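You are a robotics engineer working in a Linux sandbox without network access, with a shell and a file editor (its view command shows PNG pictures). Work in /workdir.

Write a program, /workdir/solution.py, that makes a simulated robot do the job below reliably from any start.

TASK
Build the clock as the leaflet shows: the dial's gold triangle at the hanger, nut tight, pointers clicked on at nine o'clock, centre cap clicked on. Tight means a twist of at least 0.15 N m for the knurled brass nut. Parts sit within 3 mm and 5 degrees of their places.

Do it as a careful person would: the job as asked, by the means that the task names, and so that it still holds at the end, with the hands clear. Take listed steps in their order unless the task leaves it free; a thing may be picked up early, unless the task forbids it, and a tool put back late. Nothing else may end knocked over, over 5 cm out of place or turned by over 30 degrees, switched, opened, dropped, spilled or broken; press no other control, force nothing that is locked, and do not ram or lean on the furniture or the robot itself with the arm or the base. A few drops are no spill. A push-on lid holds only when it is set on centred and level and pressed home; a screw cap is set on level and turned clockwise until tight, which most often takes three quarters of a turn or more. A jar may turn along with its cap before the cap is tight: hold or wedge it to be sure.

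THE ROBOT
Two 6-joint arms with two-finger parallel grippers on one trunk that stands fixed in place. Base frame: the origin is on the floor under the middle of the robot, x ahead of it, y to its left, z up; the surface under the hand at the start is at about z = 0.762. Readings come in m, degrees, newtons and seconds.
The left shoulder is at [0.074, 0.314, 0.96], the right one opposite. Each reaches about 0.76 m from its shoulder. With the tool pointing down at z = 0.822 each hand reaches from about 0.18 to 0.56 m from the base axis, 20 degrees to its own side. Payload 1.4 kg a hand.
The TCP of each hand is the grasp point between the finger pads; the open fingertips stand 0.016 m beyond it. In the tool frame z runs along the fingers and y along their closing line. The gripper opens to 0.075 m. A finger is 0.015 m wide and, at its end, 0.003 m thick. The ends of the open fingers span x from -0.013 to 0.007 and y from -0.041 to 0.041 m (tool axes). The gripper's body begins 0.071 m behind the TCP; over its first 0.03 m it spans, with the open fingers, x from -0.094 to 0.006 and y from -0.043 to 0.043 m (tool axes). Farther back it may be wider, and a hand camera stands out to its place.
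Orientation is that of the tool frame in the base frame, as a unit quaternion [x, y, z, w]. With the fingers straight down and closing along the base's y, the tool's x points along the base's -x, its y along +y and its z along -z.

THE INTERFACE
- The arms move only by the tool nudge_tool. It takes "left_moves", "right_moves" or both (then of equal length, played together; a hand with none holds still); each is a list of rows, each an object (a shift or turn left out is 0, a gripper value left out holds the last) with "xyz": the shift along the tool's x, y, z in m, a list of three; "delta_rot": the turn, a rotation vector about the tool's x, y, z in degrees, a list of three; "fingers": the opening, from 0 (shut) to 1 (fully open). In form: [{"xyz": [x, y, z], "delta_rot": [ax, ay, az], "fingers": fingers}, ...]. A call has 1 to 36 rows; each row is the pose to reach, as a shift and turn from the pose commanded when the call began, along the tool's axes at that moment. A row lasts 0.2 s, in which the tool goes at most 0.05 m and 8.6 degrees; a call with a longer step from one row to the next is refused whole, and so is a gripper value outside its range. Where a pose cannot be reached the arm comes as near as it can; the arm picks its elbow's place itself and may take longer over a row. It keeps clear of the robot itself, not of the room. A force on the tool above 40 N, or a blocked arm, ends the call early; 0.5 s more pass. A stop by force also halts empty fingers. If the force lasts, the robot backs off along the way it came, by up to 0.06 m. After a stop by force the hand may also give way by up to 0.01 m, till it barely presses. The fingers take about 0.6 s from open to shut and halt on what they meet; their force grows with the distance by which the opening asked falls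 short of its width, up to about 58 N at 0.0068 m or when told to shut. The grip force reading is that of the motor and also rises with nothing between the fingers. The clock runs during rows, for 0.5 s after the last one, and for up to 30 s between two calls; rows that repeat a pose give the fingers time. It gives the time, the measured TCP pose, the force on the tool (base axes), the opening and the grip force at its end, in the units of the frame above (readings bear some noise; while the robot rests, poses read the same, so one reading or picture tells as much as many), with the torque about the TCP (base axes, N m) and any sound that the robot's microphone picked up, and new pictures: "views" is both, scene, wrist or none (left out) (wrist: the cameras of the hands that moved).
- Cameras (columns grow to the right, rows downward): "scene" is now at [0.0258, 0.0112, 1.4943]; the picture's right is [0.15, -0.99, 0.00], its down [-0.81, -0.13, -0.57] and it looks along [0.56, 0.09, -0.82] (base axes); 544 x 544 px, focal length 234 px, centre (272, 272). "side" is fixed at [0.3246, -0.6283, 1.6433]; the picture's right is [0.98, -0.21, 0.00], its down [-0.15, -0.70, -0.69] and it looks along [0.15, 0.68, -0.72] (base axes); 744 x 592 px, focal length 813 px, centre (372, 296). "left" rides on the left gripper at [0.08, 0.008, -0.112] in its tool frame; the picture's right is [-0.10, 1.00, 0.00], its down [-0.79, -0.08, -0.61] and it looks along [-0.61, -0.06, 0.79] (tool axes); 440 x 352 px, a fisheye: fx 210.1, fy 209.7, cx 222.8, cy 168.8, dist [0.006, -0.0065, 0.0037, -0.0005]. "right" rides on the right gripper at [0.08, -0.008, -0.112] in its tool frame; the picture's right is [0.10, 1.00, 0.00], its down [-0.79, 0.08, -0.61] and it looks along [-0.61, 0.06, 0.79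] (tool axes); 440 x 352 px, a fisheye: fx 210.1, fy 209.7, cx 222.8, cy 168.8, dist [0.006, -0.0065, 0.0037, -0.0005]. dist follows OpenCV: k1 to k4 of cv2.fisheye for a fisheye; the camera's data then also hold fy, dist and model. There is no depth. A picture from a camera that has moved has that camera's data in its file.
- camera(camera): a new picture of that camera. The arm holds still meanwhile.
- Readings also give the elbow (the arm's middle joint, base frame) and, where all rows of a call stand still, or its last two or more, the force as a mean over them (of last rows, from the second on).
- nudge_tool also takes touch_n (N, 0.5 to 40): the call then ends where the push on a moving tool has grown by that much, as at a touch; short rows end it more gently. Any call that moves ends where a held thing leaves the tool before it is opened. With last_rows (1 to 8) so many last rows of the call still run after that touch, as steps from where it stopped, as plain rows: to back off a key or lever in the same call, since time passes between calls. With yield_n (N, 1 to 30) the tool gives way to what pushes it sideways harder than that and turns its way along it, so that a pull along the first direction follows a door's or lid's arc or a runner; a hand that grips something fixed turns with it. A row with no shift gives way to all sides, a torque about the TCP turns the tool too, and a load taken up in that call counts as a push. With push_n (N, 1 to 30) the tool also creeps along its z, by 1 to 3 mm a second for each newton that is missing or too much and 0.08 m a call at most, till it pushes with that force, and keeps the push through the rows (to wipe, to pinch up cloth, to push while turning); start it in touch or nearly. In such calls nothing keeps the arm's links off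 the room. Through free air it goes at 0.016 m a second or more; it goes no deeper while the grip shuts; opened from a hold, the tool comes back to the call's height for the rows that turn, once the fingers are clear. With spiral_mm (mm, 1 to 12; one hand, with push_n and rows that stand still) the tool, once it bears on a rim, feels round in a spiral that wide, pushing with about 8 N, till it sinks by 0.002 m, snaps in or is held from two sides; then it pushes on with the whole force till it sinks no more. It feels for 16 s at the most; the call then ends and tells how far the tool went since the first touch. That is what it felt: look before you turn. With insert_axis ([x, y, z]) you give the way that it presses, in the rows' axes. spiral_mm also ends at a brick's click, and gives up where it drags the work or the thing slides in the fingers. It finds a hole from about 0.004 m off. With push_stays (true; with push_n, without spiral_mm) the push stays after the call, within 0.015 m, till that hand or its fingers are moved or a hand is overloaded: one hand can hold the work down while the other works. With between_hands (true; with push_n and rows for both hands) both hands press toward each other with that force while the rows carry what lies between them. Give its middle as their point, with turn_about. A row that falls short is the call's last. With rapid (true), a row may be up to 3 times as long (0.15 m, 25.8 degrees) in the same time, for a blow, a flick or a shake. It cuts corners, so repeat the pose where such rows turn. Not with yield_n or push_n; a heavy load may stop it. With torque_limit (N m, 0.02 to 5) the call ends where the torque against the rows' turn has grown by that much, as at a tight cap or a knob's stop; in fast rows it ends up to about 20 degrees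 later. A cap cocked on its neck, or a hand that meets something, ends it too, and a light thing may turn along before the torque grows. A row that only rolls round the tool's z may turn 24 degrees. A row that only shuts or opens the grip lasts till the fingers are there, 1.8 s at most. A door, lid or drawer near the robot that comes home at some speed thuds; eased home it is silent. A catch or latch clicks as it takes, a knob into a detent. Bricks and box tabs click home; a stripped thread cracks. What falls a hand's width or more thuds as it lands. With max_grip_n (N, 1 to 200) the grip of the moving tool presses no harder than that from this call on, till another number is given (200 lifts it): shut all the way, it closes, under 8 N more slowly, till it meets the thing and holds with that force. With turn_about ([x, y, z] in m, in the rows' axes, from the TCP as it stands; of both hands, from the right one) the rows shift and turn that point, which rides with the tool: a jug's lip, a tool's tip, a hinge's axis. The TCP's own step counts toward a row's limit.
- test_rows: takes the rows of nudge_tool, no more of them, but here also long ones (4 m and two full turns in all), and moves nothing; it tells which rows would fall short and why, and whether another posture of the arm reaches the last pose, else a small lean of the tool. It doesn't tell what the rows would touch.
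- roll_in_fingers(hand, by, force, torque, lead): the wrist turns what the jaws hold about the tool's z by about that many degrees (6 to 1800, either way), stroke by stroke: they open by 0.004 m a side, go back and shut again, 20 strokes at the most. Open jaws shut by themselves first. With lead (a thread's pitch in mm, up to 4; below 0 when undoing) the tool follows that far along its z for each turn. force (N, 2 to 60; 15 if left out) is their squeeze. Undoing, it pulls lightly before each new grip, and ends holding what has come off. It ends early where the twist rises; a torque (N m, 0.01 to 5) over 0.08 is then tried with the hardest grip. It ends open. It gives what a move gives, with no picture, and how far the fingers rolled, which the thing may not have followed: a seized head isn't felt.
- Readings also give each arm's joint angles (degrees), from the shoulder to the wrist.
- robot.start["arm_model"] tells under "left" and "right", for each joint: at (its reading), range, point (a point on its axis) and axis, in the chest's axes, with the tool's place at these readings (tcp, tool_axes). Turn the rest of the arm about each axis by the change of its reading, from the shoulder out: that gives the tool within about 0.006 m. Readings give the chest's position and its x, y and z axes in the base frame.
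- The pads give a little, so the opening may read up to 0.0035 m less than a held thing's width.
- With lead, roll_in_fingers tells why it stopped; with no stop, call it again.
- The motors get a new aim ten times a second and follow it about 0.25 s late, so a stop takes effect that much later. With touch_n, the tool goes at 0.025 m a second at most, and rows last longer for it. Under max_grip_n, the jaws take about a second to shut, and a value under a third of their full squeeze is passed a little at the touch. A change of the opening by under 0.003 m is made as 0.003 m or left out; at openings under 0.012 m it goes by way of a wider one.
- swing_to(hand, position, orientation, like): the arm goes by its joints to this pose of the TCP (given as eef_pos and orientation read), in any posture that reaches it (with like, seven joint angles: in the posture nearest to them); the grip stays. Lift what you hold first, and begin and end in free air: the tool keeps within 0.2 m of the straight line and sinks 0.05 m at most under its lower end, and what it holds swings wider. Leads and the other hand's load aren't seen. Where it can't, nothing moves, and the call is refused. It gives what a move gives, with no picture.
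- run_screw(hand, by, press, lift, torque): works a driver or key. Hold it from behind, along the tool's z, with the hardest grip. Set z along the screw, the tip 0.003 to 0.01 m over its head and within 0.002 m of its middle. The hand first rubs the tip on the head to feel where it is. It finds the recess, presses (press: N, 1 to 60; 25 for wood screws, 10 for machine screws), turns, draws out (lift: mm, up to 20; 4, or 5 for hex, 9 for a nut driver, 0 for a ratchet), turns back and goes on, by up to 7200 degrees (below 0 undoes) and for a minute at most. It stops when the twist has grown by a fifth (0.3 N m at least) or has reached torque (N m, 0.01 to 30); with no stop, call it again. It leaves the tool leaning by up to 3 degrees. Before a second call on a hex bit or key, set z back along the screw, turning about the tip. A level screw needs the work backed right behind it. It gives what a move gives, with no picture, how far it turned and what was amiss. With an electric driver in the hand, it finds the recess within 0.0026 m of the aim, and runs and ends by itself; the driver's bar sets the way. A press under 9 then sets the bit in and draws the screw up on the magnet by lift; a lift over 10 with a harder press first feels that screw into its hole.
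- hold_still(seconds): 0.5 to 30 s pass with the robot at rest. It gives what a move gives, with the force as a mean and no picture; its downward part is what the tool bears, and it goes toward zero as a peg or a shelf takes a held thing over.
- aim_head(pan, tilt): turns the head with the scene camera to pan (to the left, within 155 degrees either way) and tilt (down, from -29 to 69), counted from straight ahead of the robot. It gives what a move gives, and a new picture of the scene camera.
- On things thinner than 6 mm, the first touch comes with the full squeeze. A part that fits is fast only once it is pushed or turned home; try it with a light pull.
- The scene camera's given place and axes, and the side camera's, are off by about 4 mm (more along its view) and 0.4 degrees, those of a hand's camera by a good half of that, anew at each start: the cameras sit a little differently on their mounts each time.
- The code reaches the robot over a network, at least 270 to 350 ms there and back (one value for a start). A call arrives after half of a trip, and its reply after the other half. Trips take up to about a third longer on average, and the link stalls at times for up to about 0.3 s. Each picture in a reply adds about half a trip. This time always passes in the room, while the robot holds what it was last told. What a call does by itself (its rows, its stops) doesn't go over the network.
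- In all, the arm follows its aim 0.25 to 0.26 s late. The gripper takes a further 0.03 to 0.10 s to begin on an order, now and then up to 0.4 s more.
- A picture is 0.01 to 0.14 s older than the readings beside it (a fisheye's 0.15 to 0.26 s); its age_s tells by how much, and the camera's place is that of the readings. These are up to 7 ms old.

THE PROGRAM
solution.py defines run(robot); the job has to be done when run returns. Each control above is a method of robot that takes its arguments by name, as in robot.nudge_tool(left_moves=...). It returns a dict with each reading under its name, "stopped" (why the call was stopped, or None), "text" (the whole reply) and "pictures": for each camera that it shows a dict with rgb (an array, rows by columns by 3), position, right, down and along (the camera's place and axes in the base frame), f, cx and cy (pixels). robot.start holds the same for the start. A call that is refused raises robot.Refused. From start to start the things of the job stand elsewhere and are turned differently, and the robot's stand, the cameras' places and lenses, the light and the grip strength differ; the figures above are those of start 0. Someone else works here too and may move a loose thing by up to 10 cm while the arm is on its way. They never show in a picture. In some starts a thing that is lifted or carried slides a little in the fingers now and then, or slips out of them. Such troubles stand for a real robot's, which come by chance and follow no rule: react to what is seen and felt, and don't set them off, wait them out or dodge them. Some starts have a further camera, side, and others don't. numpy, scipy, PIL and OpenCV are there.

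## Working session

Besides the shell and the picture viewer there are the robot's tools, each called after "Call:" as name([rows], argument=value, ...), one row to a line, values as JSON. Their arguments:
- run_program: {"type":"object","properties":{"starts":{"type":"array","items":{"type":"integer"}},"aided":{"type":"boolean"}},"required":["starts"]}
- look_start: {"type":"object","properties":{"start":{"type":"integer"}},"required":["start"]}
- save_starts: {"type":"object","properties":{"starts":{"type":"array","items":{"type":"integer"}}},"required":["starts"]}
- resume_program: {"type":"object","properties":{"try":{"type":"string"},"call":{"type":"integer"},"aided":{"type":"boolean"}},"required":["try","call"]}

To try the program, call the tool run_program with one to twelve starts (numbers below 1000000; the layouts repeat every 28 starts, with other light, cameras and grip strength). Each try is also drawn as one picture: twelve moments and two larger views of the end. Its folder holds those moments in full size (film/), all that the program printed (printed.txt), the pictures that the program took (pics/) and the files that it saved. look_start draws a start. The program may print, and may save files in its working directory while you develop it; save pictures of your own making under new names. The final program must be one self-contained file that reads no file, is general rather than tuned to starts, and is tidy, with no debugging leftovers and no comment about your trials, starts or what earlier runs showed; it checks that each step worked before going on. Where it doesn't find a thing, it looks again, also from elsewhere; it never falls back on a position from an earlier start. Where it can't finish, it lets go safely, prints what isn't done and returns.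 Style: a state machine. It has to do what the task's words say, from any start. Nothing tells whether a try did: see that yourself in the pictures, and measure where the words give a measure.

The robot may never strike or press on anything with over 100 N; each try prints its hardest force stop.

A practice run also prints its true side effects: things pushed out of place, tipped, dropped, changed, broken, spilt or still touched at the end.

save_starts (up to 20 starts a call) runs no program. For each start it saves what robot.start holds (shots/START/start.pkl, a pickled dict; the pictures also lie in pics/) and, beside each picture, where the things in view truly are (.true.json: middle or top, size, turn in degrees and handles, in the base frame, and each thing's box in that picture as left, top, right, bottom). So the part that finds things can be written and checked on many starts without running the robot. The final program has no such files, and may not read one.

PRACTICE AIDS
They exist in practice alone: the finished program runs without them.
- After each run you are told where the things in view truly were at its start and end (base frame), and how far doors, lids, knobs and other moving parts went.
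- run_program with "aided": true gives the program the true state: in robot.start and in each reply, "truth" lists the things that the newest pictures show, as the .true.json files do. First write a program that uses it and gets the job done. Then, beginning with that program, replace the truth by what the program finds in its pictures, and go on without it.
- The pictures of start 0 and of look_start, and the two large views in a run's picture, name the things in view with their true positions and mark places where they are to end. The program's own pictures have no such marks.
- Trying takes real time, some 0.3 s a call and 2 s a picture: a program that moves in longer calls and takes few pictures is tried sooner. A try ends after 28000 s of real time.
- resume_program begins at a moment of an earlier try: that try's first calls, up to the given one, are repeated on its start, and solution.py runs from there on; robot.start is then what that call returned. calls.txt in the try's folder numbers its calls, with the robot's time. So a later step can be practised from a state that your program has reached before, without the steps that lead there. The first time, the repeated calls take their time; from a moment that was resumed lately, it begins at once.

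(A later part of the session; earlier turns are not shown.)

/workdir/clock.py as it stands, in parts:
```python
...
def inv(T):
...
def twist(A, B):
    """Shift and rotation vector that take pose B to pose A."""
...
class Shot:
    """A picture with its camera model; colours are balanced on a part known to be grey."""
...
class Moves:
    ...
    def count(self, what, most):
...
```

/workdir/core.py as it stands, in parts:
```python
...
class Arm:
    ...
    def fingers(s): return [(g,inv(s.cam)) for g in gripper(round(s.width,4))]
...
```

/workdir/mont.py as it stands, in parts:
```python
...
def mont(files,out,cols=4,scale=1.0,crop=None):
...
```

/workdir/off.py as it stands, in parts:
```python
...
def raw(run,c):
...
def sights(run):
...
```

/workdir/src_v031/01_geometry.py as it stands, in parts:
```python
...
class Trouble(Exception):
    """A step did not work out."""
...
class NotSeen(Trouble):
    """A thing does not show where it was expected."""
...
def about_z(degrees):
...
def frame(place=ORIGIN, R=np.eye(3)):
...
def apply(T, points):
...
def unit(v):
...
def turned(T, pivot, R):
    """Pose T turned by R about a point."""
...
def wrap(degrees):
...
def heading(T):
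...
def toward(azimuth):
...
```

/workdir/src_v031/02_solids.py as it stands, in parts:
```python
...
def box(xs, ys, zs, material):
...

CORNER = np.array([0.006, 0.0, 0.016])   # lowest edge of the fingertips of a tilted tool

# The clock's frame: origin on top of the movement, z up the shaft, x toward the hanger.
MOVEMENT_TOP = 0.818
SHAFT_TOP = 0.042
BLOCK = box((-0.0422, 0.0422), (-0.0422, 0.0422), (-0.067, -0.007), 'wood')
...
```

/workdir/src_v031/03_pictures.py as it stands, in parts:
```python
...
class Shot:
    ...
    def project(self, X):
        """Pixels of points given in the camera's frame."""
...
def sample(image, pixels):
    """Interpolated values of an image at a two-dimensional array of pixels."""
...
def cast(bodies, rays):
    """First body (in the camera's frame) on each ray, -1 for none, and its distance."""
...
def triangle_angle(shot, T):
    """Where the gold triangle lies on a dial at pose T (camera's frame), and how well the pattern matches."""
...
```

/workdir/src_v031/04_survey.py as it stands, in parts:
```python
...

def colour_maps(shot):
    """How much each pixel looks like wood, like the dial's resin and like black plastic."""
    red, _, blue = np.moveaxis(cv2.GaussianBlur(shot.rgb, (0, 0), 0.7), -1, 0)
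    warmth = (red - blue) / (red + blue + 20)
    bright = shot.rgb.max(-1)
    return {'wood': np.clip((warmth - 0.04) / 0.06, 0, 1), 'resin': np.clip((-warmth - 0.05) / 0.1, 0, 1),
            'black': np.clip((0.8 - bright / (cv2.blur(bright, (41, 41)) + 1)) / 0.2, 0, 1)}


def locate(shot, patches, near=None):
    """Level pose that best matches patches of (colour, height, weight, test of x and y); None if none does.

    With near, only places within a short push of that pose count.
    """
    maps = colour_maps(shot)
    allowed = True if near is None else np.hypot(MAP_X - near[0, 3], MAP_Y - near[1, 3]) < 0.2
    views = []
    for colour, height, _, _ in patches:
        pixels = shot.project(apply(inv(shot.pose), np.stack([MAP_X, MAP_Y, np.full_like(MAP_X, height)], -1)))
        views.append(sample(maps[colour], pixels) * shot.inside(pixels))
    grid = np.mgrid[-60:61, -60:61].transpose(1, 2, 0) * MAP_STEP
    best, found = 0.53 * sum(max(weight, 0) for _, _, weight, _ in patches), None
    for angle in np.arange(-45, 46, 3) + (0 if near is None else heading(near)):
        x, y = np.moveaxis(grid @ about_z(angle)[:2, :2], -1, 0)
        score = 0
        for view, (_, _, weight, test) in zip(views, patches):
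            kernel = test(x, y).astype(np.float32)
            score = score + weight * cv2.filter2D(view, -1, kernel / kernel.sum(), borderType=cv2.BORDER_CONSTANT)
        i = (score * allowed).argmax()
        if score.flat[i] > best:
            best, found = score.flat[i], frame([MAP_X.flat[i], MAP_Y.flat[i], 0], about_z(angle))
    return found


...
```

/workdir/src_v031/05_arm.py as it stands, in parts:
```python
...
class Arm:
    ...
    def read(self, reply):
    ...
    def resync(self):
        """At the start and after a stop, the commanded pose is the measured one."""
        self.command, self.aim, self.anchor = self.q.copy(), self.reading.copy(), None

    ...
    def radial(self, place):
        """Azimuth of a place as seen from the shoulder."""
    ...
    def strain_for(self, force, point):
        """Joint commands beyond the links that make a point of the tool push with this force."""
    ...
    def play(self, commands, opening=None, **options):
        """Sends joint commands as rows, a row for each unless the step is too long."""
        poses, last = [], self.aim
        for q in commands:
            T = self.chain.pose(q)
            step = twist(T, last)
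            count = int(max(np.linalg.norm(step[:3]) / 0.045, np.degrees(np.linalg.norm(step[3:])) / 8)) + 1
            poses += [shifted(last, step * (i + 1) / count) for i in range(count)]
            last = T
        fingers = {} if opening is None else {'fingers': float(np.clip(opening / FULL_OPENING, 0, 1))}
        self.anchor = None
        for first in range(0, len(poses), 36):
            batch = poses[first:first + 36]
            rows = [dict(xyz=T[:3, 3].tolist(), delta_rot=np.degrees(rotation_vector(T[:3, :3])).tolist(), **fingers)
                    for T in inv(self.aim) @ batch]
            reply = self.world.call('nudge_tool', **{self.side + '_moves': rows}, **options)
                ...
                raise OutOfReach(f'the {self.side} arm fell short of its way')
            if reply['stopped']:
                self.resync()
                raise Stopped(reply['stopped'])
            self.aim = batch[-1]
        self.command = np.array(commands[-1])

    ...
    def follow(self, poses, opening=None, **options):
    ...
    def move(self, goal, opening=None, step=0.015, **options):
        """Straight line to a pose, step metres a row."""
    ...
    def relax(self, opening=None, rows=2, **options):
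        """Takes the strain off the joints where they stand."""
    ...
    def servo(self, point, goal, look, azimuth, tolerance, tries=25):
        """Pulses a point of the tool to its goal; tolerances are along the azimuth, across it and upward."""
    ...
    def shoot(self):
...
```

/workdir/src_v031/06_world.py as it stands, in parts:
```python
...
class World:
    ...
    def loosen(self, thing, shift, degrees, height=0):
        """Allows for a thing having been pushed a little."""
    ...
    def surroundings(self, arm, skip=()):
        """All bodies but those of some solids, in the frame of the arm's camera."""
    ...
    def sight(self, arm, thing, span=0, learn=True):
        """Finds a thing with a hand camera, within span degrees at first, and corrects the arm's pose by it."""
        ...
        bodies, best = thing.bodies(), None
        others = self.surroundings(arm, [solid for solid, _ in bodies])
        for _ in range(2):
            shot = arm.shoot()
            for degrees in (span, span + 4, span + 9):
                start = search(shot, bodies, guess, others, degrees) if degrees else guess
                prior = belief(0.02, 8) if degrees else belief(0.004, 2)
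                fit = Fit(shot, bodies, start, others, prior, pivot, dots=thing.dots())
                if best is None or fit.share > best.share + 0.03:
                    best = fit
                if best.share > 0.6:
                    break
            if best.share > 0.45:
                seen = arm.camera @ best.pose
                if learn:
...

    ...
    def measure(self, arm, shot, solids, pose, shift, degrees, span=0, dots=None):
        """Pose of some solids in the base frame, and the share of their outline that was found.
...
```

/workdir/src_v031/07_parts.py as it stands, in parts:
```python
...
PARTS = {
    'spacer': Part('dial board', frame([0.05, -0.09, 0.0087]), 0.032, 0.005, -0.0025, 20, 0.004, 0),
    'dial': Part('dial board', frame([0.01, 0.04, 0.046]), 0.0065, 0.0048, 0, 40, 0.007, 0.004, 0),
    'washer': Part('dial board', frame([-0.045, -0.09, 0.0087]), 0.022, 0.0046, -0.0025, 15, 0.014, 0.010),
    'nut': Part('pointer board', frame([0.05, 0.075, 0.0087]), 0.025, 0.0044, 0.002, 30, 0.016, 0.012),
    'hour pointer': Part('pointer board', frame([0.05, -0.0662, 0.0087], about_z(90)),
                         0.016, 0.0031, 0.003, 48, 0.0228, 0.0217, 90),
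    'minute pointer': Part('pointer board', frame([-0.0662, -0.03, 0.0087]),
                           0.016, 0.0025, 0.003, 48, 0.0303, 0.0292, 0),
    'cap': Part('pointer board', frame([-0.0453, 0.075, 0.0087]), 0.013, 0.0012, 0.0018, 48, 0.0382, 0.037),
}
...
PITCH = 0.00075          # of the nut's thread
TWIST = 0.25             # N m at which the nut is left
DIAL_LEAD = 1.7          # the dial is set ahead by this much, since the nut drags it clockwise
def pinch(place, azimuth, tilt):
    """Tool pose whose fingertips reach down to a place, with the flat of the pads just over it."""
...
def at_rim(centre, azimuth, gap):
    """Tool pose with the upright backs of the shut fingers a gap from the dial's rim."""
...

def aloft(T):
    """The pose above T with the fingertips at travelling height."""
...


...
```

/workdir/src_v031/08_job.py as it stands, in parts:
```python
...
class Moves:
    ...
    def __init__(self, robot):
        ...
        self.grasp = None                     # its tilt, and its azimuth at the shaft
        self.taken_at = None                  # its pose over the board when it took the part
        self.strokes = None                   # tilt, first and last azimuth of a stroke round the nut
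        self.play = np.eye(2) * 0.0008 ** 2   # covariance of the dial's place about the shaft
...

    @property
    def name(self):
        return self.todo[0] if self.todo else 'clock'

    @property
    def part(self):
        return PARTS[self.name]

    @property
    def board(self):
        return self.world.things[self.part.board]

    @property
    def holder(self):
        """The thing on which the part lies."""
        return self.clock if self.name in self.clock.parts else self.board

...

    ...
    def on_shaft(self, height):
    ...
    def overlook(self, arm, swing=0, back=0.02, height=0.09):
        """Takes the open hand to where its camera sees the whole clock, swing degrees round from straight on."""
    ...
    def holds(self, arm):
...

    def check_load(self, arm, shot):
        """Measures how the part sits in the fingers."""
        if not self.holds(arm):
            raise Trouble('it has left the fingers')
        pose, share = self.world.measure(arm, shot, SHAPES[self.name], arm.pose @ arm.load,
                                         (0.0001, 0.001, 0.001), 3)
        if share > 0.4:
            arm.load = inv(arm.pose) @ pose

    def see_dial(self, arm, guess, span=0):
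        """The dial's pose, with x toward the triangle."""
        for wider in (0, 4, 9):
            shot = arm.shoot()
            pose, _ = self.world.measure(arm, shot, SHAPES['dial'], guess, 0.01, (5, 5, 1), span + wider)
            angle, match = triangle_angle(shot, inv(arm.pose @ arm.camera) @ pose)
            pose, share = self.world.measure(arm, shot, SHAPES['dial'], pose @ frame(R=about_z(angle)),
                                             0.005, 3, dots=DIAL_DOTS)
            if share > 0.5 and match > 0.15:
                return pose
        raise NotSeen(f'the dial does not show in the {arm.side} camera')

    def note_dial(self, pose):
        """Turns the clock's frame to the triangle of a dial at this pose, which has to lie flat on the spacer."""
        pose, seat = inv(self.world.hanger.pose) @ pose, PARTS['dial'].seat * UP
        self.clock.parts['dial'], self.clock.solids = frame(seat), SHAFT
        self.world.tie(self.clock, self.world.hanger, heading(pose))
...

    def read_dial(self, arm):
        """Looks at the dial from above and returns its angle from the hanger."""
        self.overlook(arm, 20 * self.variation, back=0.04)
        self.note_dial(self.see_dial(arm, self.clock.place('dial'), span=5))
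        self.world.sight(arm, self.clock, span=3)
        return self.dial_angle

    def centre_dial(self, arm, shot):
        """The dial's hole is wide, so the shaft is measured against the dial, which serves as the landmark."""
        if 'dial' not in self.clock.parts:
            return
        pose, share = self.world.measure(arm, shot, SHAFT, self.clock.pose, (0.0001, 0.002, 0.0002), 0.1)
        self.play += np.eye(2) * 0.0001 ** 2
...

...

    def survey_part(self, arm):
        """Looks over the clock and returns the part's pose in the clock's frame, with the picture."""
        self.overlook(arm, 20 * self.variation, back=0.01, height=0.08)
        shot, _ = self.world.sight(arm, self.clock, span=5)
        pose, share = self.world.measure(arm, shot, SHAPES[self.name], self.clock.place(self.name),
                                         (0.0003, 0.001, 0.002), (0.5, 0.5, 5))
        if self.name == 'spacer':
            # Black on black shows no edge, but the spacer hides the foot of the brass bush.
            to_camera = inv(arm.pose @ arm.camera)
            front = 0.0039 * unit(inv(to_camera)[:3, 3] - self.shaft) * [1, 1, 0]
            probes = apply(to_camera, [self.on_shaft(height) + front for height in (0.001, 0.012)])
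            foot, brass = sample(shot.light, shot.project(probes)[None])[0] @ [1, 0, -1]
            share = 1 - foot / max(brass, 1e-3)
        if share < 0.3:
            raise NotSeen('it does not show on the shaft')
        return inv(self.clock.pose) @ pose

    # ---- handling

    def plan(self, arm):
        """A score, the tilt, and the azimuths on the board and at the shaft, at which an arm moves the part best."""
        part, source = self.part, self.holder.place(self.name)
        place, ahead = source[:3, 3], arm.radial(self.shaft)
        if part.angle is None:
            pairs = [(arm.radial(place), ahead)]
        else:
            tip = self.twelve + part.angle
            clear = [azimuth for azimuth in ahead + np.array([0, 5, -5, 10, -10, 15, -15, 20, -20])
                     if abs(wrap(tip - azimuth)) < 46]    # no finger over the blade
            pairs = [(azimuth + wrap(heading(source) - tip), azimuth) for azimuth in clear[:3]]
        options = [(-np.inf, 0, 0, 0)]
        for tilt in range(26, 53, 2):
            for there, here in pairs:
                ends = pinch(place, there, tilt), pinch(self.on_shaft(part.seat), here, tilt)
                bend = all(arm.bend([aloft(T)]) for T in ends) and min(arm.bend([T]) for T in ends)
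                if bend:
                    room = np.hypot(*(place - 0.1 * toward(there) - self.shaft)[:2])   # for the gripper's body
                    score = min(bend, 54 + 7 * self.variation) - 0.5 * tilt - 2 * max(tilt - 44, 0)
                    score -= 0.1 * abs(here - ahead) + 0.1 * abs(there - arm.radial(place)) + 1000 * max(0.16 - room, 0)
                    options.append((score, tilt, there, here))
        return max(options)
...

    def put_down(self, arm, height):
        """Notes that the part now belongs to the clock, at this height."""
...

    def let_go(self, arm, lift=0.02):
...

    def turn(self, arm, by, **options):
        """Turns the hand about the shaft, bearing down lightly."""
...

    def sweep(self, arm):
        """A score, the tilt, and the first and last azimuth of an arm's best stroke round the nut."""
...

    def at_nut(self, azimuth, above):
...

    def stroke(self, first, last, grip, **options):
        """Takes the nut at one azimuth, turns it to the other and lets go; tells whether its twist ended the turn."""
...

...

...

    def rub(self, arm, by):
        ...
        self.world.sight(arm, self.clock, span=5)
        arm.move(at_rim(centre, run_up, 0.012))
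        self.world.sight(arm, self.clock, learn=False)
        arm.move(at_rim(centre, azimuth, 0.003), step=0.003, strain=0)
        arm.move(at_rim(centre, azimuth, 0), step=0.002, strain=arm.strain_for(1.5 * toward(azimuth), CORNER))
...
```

```bash
cd /workdir && sed -n '/== thread_dial/,/== fetch_washer/p' runs/031_start9/log.txt | grep -v pulse | cut -c1-135 | head -42; echo; sed -n '/== undo_nut/,$p' runs/031_start12/log.txt | grep "==\|stroke\|  dial " | cut -c1-150 | head -24
```

```text
== thread_dial_dial call 130 pics 56 t 177.4 real 278
   measure 132 dial 0.83 n110 d [-0.9  0.5  1.   0.8  0.1  1. ] at [ 4.  -2.5 60. ] hd 19.6 sl 5.8
      T d clock dial [533. -43. 882.] yaw -70.0 tilt 6 [0.87, 0.894]
   measure 134 dial 0.73 n113 d [ 0.3  1.8  1.2  2.1 -0.9  1.4] at [-1.4 -1.2 54.5] hd 19.1 sl 5.3
      T d clock dial [528. -42. 875.] yaw -71.0 tilt 5 [0.864, 0.887]
   measure 136 dial 0.71 n109 d [ 0.   1.4  1.3  1.9 -0.8  1.2] at [ 0.3 -1.4 47.4] hd 18.7 sl 4.0
      T d clock dial [529. -42. 869.] yaw -71.0 tilt 4 [0.859, 0.879]
   sink aim [0. 0.] end [0.3 0.2 7.7] touches 0
      T d clock dial [530. -41. 830.] yaw -69.0 tilt 7 [0.815, 0.844]
   lowered dial 15 [0.4 0.  7.7] hd 20.5 q [ 13.2  67.7  80.9 -38.1  17.2  72.3] left open 5.5
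   measure 171 dial 0.82 n119 d [ 0.4  0.2 -0.3  0.1 -0.1  0. ] at [0.8 0.4 3.9] hd -0.5 sl 0.5
      T d clock dial [530. -40. 825.] yaw -70.0 tilt 0 [0.822, 0.828]
== turn_dial_dial call 171 pics 75 t 224.7 real 366
   measure 175 dial 0.81 n143 d [-1.   1.1  6.3 -1.8 -3.2 -0.1] at [ 2.6 -3.4  7.1] hd 90.0 sl 1.9
      T d clock dial [530. -40. 825.] yaw -70.0 tilt 0 [0.822, 0.828]
   sight 176 l clock 0.81 n180 jump [ 0.9  1.  -1.8  1.1 -1.7  0. ]
      dial 110.4 tri -90.0 0.54 dots 7 7 | T d -70.0 0 [530. -40. 825.] n -92.0 0 [ 583. -258.  761.] w -87.0 0 [498. 143. 758.] m -90.
   rub -50.0 from 110.4
   sight 178 l clock 0.81 n126 jump [ 0.4 -0.5 -0.8 -0.6  0.3  0.3]
      dial 110.3 tri -90.0 0.20 dots 4 4 | T d -70.0 0 [530. -40. 825.] n -92.0 0 [ 583. -258.  761.] w -87.0 0 [498. 143. 758.] m -90.
   measure 188 dial 0.73 n146 d [ 0.4 -0.4  1.  -0.9 -1.1  0.2] at [9.2 4.5 9.6] hd -158.1 sl 3.7
      T d clock dial [531. -41. 825.] yaw -138.0 tilt 0 [0.822, 0.828]
   sight 189 l clock 0.67 n187 jump [ 9.1  5.9 -5.8 -3.6 -0.6  0. ]
      dial -48.1 tri 0.0 0.50 dots 8 7 | T d -138.0 0 [531. -41. 825.] n -92.0 0 [ 583. -258.  761.] w -87.0 0 [498. 143. 758.] m -90.0
   rub 49.8 from -48.1
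   sight 191 l clock 0.81 n118 jump [ 0.   0.3  0.1  0.2 -0.1  0.3]
      dial -48.3 tri 0.0 0.15 dots 3 3 | T d -138.0 0 [531. -41. 825.] n -92.0 0 [ 583. -258.  761.] w -87.0 0 [498. 143. 758.] m -90.0
   measure 201 dial 0.82 n147 d [-0.   0.   0.   0.1  0.   0.2] at [-5.9  0.5  7.9] hd 63.6 sl 0.8
      T d clock dial [531. -40. 825.] yaw -74.0 tilt 0 [0.822, 0.828]
   sight 202 l clock 0.77 n188 jump [ 1.2 -5.8 -4.   0.5 -0.6  0.1]
      dial 15.8 tri 0.0 0.50 dots 8 8 | T d -74.0 0 [531. -40. 825.] n -92.0 0 [ 583. -258.  761.] w -87.0 0 [498. 143. 758.] m -90.0 0
   rub -14.1 from 15.8
   sight 204 l clock 0.78 n130 jump [ 0.1  0.3  0.4  0.  -0.4  0.2]
      dial 15.8 tri -0.5 0.20 dots 5 5 | T d -74.0 0 [531. -40. 825.] n -92.0 0 [ 583. -258.  761.] w -87.0 0 [498. 143. 758.] m -90.0 
   measure 214 dial 0.79 n151 d [ 0.1 -0.  -0.1 -0.  -0.   0.2] at [-5.4  1.2  8.1] hd -18.1 sl 1.7
      T d clock dial [531. -41. 825.] yaw -92.0 tilt 0 [0.822, 0.828]
   sight 215 l clock 0.73 n192 jump [ 5.6 -1.9 -3.2  1.6  0.4  0. ]
      dial -2.2 tri 0.0 0.49 dots 9 9 | T d -92.0 0 [531. -41. 825.] n -92.0 0 [ 583. -258.  761.] w -87.0 0 [498. 143. 758.] m -90.0 0
   rub 3.9 from -2.2
   sight 217 l clock 0.77 n121 jump [-0.2  0.7 -0.2  0.1 -0.8  0.2]
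      dial -2.2 tri -0.5 0.15 dots 4 4 | T d -92.0 0 [531. -41. 825.] n -92.0 0 [ 583. -258.  761.] w -87.0 0 [498. 143. 758.] m -90.0 
   measure 227 dial 0.81 n146 d [ 0.  -0.1 -0.1 -0.  -0.   0.3] at [-3.7 -2.4  8.3] hd 3.4 sl 3.2

== undo_nut_nut call 962 pics 364 t 1464.5 real 2672
      dial 17.8 tri -0.5 0.61 dots 9 9 | T d -72.0 0 [530.  61. 825.] n -84.0 0 [530.  61. 833.] w -102.0 0 [530.  60. 829.] m -90.0 0 [565.  61. 831.
      dial 17.7 tri -0.5 0.63 dots 9 9 | T d -72.0 0 [530.  61. 825.] n -84.0 0 [530.  61. 833.] w -102.0 0 [530.  60. 829.] m -90.0 0 [565.  61. 831.
      dial 17.9 tri 0.0 0.68 dots 6 6 | T d -72.0 0 [530.  61. 825.] n -84.0 0 [530.  61. 833.] w -102.0 0 [530.  60. 829.] m -90.0 0 [565.  61. 831.]
   stroke 1002 torque -0.03 -> -0.05 F [-3.7  1.8  2.9] grip 50.7 turn 91.3 of 90.0 open 23.8 {}
      dial 18.3 tri 0.0 0.67 dots 6 6 | T d -72.0 0 [530.  61. 825.] n 6.0 0 [530.  60. 834.] w -101.0 0 [530.  60. 829.] m -89.0 0 [565.  61. 831.]
   stroke 1023 torque -0.01 -> -0.05 F [-3.4  1.9  4.1] grip 51.0 turn 91.8 of 90.0 open 23.4 {}
      dial 18.2 tri 0.0 0.64 dots 6 6 | T d -72.0 0 [530.  61. 825.] n 99.0 0 [530.  60. 834.] w -101.0 0 [530.  60. 829.] m -90.0 0 [565.  60. 831.]
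   stroke 1054 torque -0.04 -> -0.05 F [-3.3  3.8  3.6] grip 51.1 turn 91.4 of 90.0 open 23.0 {}
      dial 18.6 tri 0.0 0.65 dots 6 6 | T d -72.0 0 [530.  61. 825.] n -169.0 0 [530.  60. 834.] w -100.0 0 [530.  60. 829.] m -89.0 0 [565.  61. 831.
   stroke 1071 torque -0.04 -> -0.06 F [-1.7  2.1  5.2] grip 51.4 turn 91.8 of 90.0 open 23.0 {}
== turn_dial_nut call 1074 pics 409 t 1620.3 real 2973
      dial 19.0 tri 0.0 0.41 dots 8 8 | T d -71.0 0 [530.  61. 825.] n -78.0 0 [530.  60. 834.] w -100.0 0 [530.  60. 829.] m -90.0 0 [565.  61. 831.]
      dial 18.9 tri 0.0 0.13 dots 3 3 | T d -71.0 0 [530.  61. 825.] n -78.0 0 [530.  60. 834.] w -100.0 0 [530.  60. 829.] m -90.0 0 [565.  61. 831.]
      dial 0.2 tri 0.0 0.41 dots 7 7 | T d -90.0 0 [531.  60. 825.] n -78.0 0 [530.  60. 834.] w -119.0 0 [531.  60. 829.] m -90.0 0 [565.  60. 831.]
      dial 0.2 tri -0.5 0.68 dots 8 8 | T d -90.0 0 [531.  60. 825.] n -78.0 0 [530.  60. 834.] w -119.0 0 [531.  60. 829.] m -90.0 0 [565.  60. 831.]
      dial 0.2 tri 0.0 0.56 dots 9 9 | T d -90.0 0 [531.  60. 825.] n -78.0 0 [530.  60. 834.] w -119.0 0 [531.  60. 829.] m -90.0 0 [565.  60. 831.]
== run_down_nut_nut call 1099 pics 417 t 1662.0 real 3030
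      dial 0.2 tri 0.0 0.57 dots 9 9 | T d -90.0 0 [531.  60. 825.] n -78.0 0 [530.  60. 834.] w -119.0 0 [531.  60. 829.] m -90.0 0 [565.  60. 831.]
      dial 0.2 tri -0.5 0.54 dots 9 9 | T d -90.0 0 [531.  60. 825.] n -78.0 0 [530.  60. 834.] w -119.0 0 [531.  60. 829.] m -90.0 0 [565.  60. 831.]
      dial -0.1 tri 0.0 0.48 dots 8 8 | T d -90.0 0 [531.  60. 825.] n -78.0 0 [530.  60. 834.] w -119.0 0 [531.  60. 829.] m -90.0 0 [565.  60. 831.]
   stroke 1127 torque -0.02 -> 0.10 F [-3.3  1.2  0.2] grip 15.1 turn -103.7 of -105.0 open 23.8 {}
      dial -0.3 tri 0.0 0.58 dots 10 10 | T d -90.0 0 [530.  60. 825.] n 179.0 0 [530.  60. 834.] w -119.0 0 [530.  60. 829.] m -90.0 0 [565.  60. 831
   stroke 1152 torque -0.03 -> 0.06 F [-3.1  0.7  0.7] grip 14.7 turn -103.8 of -105.0 open 24.1 {}
```

```bash
cd /workdir && python3 - <<'E'
import re
def sub(f,a,b,n=1):
    s=open(f).read(); assert s.count(a)>=1,(f,a); assert n==0 or s.count(a)==n,(f,a,s.count(a)); open(f,'w').write(s.replace(a,b))
A='src/05_arm.py'
sub(A,'''            if reply['stopped']:
                self.resync()
''','''            if reply['stopped']:
                for arm in self.world.arms:
                    arm.resync()
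''')
sub(A,'"""At the start and after a stop, the commanded pose is the measured one."""','"""At the start, and after a stop of either arm, the commanded pose is the measured one."""')
W='src/06_world.py'
sub(W,'''        others = self.surroundings(arm, [solid for solid, _ in bodies])
        for _ in range(2):
''','''        others = self.surroundings(arm, [solid for solid, _ in bodies])

        def credit(fit):
            """A few edges are easily matched by chance, so they count only near the guess."""
            jump = twist(inv(arm.camera @ fit.pose), inv(arm.camera @ guess))
            far = max(np.linalg.norm(jump[:3]) / 0.002, np.degrees(np.linalg.norm(jump[3:]))) > 3.5 + span
            return 0 if far and fit.found.sum() < 80 else fit.share

        for _ in range(2):
''')
sub(W,'''                if best is None or fit.share > best.share + 0.03:
                    best = fit
                if best.share > 0.6:
                    break
            if best.share > 0.45:
''','''                if best is None or credit(fit) > credit(best) + 0.03:
                    best = fit
                if credit(best) > 0.6:
                    break
            if credit(best) > 0.45:
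''')
S='src/02_solids.py'
sub(S,'''CORNER = np.array([0.006, 0.0, 0.016])   # lowest edge of the fingertips of a tilted tool
''','''CORNER = np.array([0.006, 0.0, 0.016])   # lowest edge of the fingertips of a tilted tool
HAND_POINTS = np.vstack([np.mgrid[-0.094:0.012:6j, -0.058:0.058:6j, -0.13:-0.048:5j].reshape(3, -1).T,
                         np.mgrid[-0.02:0.006:2j, -0.025:0.025:3j, -0.03:0.016:3j].reshape(3, -1).T])
BENCH = box((0.25, 0.8), (-0.7, 0.7), (0.73, 0.74), 'table')
''')
P='src/07_parts.py'
sub(P,"0.016, 0.0031, 0.003, 48,","0.016, 0.0031, 0.003, 60,")
sub(P,"0.016, 0.0025, 0.003, 48,","0.016, 0.0025, 0.003, 60,")
sub(P,"0.013, 0.0012, 0.0018, 48,","0.013, 0.0012, 0.0018, 60,")
sub(P,"TWIST = 0.25             # N m at which the nut is left","TWIST = 0.26             # N m at which the nut is left; about 0.06 of the reading is the wrist's friction")
E
python3 - <<'E'
import sys; sys.path.insert(0,'/workdir')
from off import *
import clock as C
# colour of brass parts against wood in wrist pictures
from mont import mont
ims=[]
for run,c in (('031_start20',1001),('031_start4',1016),('031_start6',None),('031_start13',None),('031_start9',None),('031_start28',None)):
    if c is None: c=[x[2] for x in sights(run) if x[0]=='fetch_spacer'][0]
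    sh=C.Shot(raw(run,c)); r,g,b=np.moveaxis(cv2.GaussianBlur(sh.rgb,(0,0),.7),-1,0); w=(r-b)/(r+b+20)
    a=sh.rgb.clip(0,255).astype(np.uint8)[:220]; m=cv2.applyColorMap((w.clip(0,.8)/.8*255).astype(np.uint8),cv2.COLORMAP_TURBO)[:220,:,::-1]
    ims+= [np.hstack([a,m])[:,:]]
mont(ims,'/workdir/v/m.png',2,.8)
E
```

```text
(no output)
```

View /workdir/v/m.png

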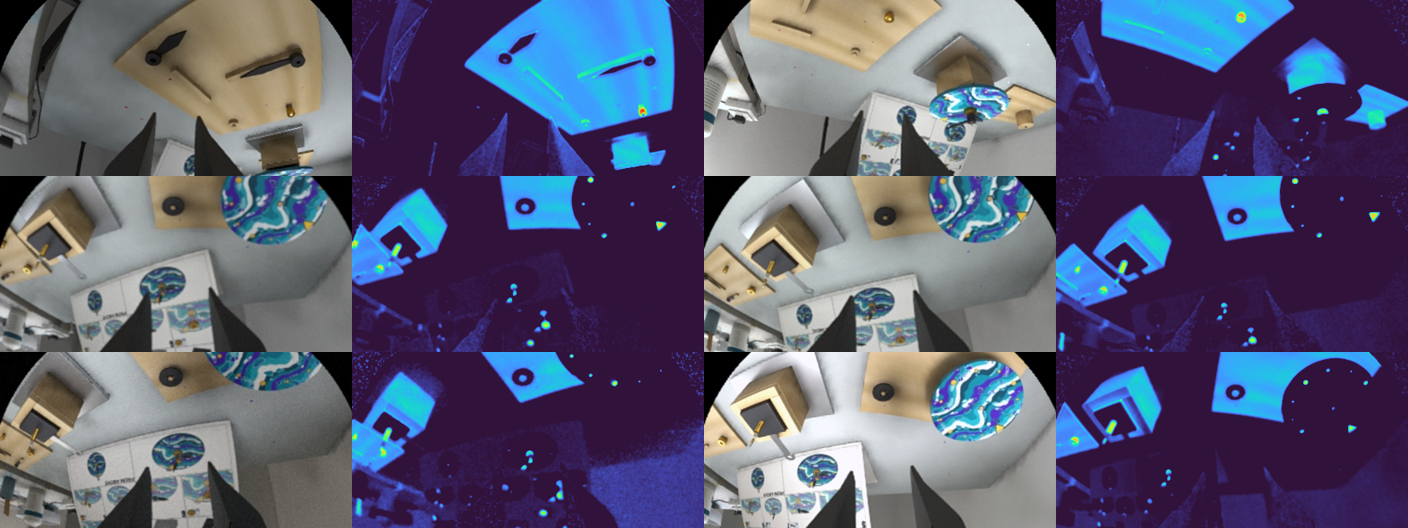

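```bash
cd /workdir && python3 - <<'E'
def sub(f,a,b,n=1):
    s=open(f).read(); assert s.count(a)==n,(f,a,s.count(a)); open(f,'w').write(s.replace(a,b))
def between(f,a,b,new):
    s=open(f).read(); i=s.index(a); j=s.index(b,i) if b else len(s); open(f,'w').write(s[:i]+new+s[j:])
V='src/04_survey.py'
between(V,'def colour_maps','def locate','''def colour_maps(shot):
    """How much each pixel looks like wood, like brass, like the dial's resin and like black plastic."""
    red, _, blue = np.moveaxis(cv2.GaussianBlur(shot.rgb, (0, 0), 0.7), -1, 0)
    warmth = (red - blue) / (red + blue + 20)
    around = cv2.medianBlur((255 * np.clip(warmth, 0.18, 1)).astype(np.uint8), 51) / 255
    bright = shot.rgb.max(-1)
    maps = {'wood': (warmth - 0.04) / 0.06, 'brass': (warmth - around) / 0.16, 'resin': (-warmth - 0.05) / 0.1,
            'black': (0.8 - bright / (cv2.blur(bright, (41, 41)) + 1)) / 0.2}
    return {colour: np.clip(likeness, 0, 1) for colour, likeness in maps.items()}


''')
J='src/08_job.py'
sub(J,'''        self.taken_at = None                  # its pose over the board when it took the part
''','''        self.taken_at = None                  # the thing from which it took the part, and its pose over that
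        self.lost_at = None                   # where a missing part was last known to be
''')
between(J,'''    @property
    def holder(self):''','''    @property
    def shaft''','''    @property
    def holder(self):
        """The thing on or beside which the part lies; None while it is held or missing."""
        return next((thing for thing in self.world.things.values() if self.name in thing.parts), None)

    @property
    def threaded(self):
        return self.holder is self.clock and np.hypot(*self.clock.parts[self.name][:2, 3]) < 0.005

    @property
    def astray(self):
        """Whether the part lies neither on its peg nor on the shaft."""
        return not self.threaded and not np.array_equal(self.holder.parts[self.name], self.part.home)

''')
between(J,'    def check_load','    def note_dial','''    def check_load(self, arm, shot):
        """Measures how the part sits in the fingers."""
        if not self.holds(arm):
            raise Trouble('it has left the fingers')
        for span in (0, 2):
            pose, share = self.world.measure(arm, shot, SHAPES[self.name], arm.pose @ arm.load,
                                             (0.0001, 0.001, 0.001), 3, span)
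            if share > 0.4 + 0.1 * span:
                arm.load = inv(arm.pose) @ pose
                return

    def see_dial(self, arm, guess, span=0):
        """The dial's pose, with x toward the triangle if that shows."""
        for wider in (0, 4, 9):
            shot = arm.shoot()
            pose, _ = self.world.measure(arm, shot, SHAPES['dial'], guess, 0.01, (5, 5, 1), span + wider)
            for _ in range(2):
                angle, _ = triangle_angle(shot, inv(arm.pose @ arm.camera) @ pose)
                pose, share = self.world.measure(arm, shot, SHAPES['dial'], pose @ frame(R=about_z(angle)),
                                                 0.005, 3, dots=DIAL_DOTS)
            if share > 0.5:
                return pose
        raise NotSeen(f'the dial does not show in the {arm.side} camera')

''')
between(J,'    def read_dial','    def centre_dial','''    def read_dial(self, arm):
        """Looks at the dial from above and returns its angle from the hanger."""
        for swing in (0, 25, -25):
            self.overlook(arm, swing + 10 * self.variation, back=0.04)
            self.note_dial(self.see_dial(arm, self.clock.place('dial'), span=5))
            shot, fit = self.world.sight(arm, self.clock, span=3)
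            angle, match = triangle_angle(shot, fit.pose @ self.clock.parts['dial'])
            if match > 0.25 and abs(angle) < 3:
                return self.dial_angle
        raise NotSeen('the gold triangle does not show')

''')
between(J,'    def survey_part','    def put_down','''    def survey_part(self, arm):
        """Looks over the clock and returns the part's pose in the clock's frame."""
        for swing in (0, 25, -25):
            self.overlook(arm, swing + 10 * self.variation, back=0.01, height=0.08)
            shot, _ = self.world.sight(arm, self.clock, span=5)
            pose, share = self.world.measure(arm, shot, SHAPES[self.name], self.clock.place(self.name),
                                             (0.0003, 0.001, 0.002), (0.5, 0.5, 5))
            if self.name == 'spacer':
                # Black on black shows no edge, but the spacer hides the foot of the brass bush.
                to_camera = inv(arm.pose @ arm.camera)
                front = 0.0039 * unit(inv(to_camera)[:3, 3] - self.shaft) * [1, 1, 0]
                probes = apply(to_camera, [self.on_shaft(height) + front for height in (0.001, 0.012)])
                foot, brass = sample(shot.light, shot.project(probes)[None])[0] @ [1, 0, -1]
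                share = 1 - foot / max(brass, 1e-3)
            if share > 0.3:
                return inv(self.clock.pose) @ pose
        self.miss()

    def miss(self):
        """Notes that the part is not where it was thought to lie."""
        holder = self.holder
        self.lost_at = holder.place(self.name)[:3, 3]
        del holder.parts[self.name]
        raise NotSeen(f'it does not show on the {holder.name}')

    def likely_poses(self, arm, shot):
        """Poses in which a missing part may lie: on its peg, on the shaft, or flat where its colour shows."""
        solids, eye = SHAPES[self.name], arm.pose @ arm.camera
        middle, size = np.mean([solid.middle for solid in solids], 0), sum(solid.size for solid in solids)
        turns = [about_z(angle) for angle in (range(0, 360, 12) if self.part.angle is not None else [0])]
        poses = [self.board.pose @ self.part.home] + [frame(self.on_shaft(self.part.rest), R) for R in turns]
        scene = self.world.surroundings(arm) + [(BENCH, inv(eye))]
        mask = colour_maps(shot)[solids[0].material] > 0.5
        _, _, blobs, pixels = cv2.connectedComponentsWithStats(mask.astype(np.uint8))
        for blob, pixel in zip(blobs[1:], pixels[1:]):
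            (body,), (distance,) = cast(scene, shot.ray(pixel)[None])
            if body >= 0 and scene[body][0].size > 0.06 and 0.6 < blob[2:4].max() * distance / shot.focal[0] / size < 3:
                ray = eye[:3, :3] @ shot.ray(pixel)
                place = eye[:3, 3] + ray * (distance + middle[2] / ray[2])
                if scene[body][0].material != 'robot':
                    poses += [frame(place - R @ middle, R) for R in turns]
        return poses

    def note_part(self, pose):
        """Notes that the missing part has been found in this pose."""
        nearest = min((thing for thing in self.world.things.values() if thing.solids),
                      key=lambda thing: np.linalg.norm((thing.pose - pose)[:2, 3]))
        nearest.parts[self.name] = inv(nearest.pose) @ frame(pose[:3, 3], about_z(heading(pose)))
        off_home = twist(pose, self.board.pose @ self.part.home)
        if nearest is self.board and np.linalg.norm(off_home[:3]) < 0.004 and abs(off_home[5]) < 0.05:
            nearest.parts[self.name] = self.part.home

    # ---- handling

    def clearance(self, T):
        """How far a hand that comes down to this pose stays from the clock, and from the dial on its stand."""
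        stand = self.world.things['dial board']
        columns = [(self.on_shaft(0.01), DIAL_RADIUS),
                   (apply(stand.pose, PARTS['dial'].home[:3, 3] + DIAL_THICKNESS * UP),
                    DIAL_RADIUS if 'dial' in stand.parts else 0.03)]
        points = apply(T, HAND_POINTS)
        return min(np.maximum(np.hypot(*(points - top)[:, :2].T) - radius, points[:, 2] - top[2] + 0.012).min()
                   for top, radius in columns)

    def approaches(self, arm):
        """Azimuths at which an arm might take the part and bring it to the shaft, with a cost, the best first."""
        source, ahead = self.holder.place(self.name), arm.radial(self.shaft)
        options = []
        for swing in range(-40, 41, 5):
            there, here, cost = arm.radial(source[:3, 3]) + swing, 0, 0.1 * abs(swing)
            if self.part.angle is not None:
                blade = wrap(heading(source) - there)
                wanted = wrap(self.twelve + self.part.angle - blade - ahead)
                here = np.clip(wanted, -30, 30)
                cost += 0.1 * abs(here) + 0.5 * abs(wanted - here) + 10 * over_blade(blade)
            options.append((cost, there, ahead + here))
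        return sorted(options)

    def plan(self, arm):
        """A score, the tilt, and the azimuths at the part and at the shaft, at which an arm moves it best."""
        place, options = self.holder.place(self.name)[:3, 3], []
        for cost, there, here in self.approaches(arm):
            for tilt in range(26, 53, 2):
                ends = pinch(place, there, tilt), pinch(self.on_shaft(self.part.seat), here, tilt)
                bend = self.clearance(ends[0]) > 0.008 and arm.bend([aloft(T) for T in ends]) and arm.bend(ends)
                if bend:
                    score = min(bend, 54 + 7 * self.variation) - 0.5 * tilt - 2 * max(tilt - 44, 0) - cost
                    options.append((score, tilt, there, here))
            if len(options) > 20:
                break
        return max(options, default=(-np.inf, 0, 0, 0))

    def pick_up(self, arm, load):
        """Notes that the fingers hold the part, at this pose in the tool frame."""
        if not self.holds(arm):
            raise Trouble(f'the fingers closed to {arm.opening * 1000:.0f} mm')
        holder = self.holder
        self.taken_at = holder, inv(holder.pose) @ arm.pose
        if holder is not self.clock:
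            self.world.loosen(holder, 0.001, 0.5)
        arm.part, arm.load = self.name, load
        del holder.parts[self.name]

''')
between(J,'    def turn(self','    def sweep','''    def bear_down(self, arm, point, most):
        """Presses a point of the tool down ever harder till the part clicks, leaning a little outward."""
        at, way = arm.link, 0.15 * toward(arm.radial(self.shaft)) - UP
        for force in (6, 11, *range(15, most + 1, 3)):
            if not self.world.clicked:
                with suppress(Stopped, OutOfReach):
                    arm.play([at + arm.strain_for(force * way, point)] * 3)
        with suppress(Stopped):
            arm.play([at] * 3)

    def turn(self, arm, by):
        """Turns the hand about the shaft, bearing down lightly."""
        start, axis = arm.pose, self.on_shaft(self.part.rest)
        arc = [turned(start, axis, about_z(a)) for a in np.linspace(0, by, int(abs(by) / 4.5) + 2)[1:]]
        arm.follow(arc, strain=arm.strain_for(-2.5 * UP, apply(inv(start), axis)))

''')
between(J,'    def stroke(self','    def rub','''    def stroke(self, first, last, grip, steps=1):
        """Takes the nut at one azimuth, turns it to the other in steps and lets go.

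        Returns the number of the step at which its twist ended the turn, or None.
        """
        world, arm, part = self.world, self.arm, self.part

        def look():
            world.sight(arm, self.clock, learn=False)

        now = np.degrees(np.arctan2(arm.pose[1, 2], arm.pose[0, 2]))
        way = np.linspace(now, first, int(abs(first - now) / 7) + 2)
        arm.follow([self.at_nut(azimuth, 0.011) for azimuth in way], part.width + 0.015)
        world.loosen(self.clock, 0.0002, 1)
        self.centre_dial(arm, world.sight(arm, self.clock)[0])
        arm.move(self.at_nut(first, 0.001), step=0.004)
        look()
        arm.servo(CORNER, apply(self.at_nut(first, 0), CORNER), look, first, (0.002, 0.0016, 0.0013))
        arm.relax(0, rows=5, max_grip_n=grip)
        start, tight_at = heading(arm.pose), None
        for step in range(1, steps + 1):
            if not self.holds(arm):
                raise Trouble(f'the fingers closed to {arm.opening * 1000:.0f} mm')
            self.turn(arm, (last - first) * step / steps - wrap(heading(arm.pose) - start))
            if steps > 1 and arm.torque[2] > TWIST:
                tight_at = step
                break
        foot = self.clock.parts['nut'][2, 3] + PITCH * wrap(heading(arm.pose) - start) / 360
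        self.clock.parts['nut'] = frame(max(part.seat, foot) * UP)
        self.let_go(arm, lift=0.011)
        return tight_at

''')
sub(J,'''        arm.move(at_rim(centre, run_up, 0.012))
        self.world.sight(arm, self.clock, learn=False)
''','''        arm.move(at_rim(centre, run_up, 0.012))
''')
P='src/07_parts.py'
sub(P,'''def aloft(T):''','''def over_blade(angle):
    """Whether a finger stands over a pointer whose blade is at this angle from the hand's azimuth."""
    return 46 < abs(wrap(angle)) < 134


def aloft(T):''')
E
```

```text
(no output)
```

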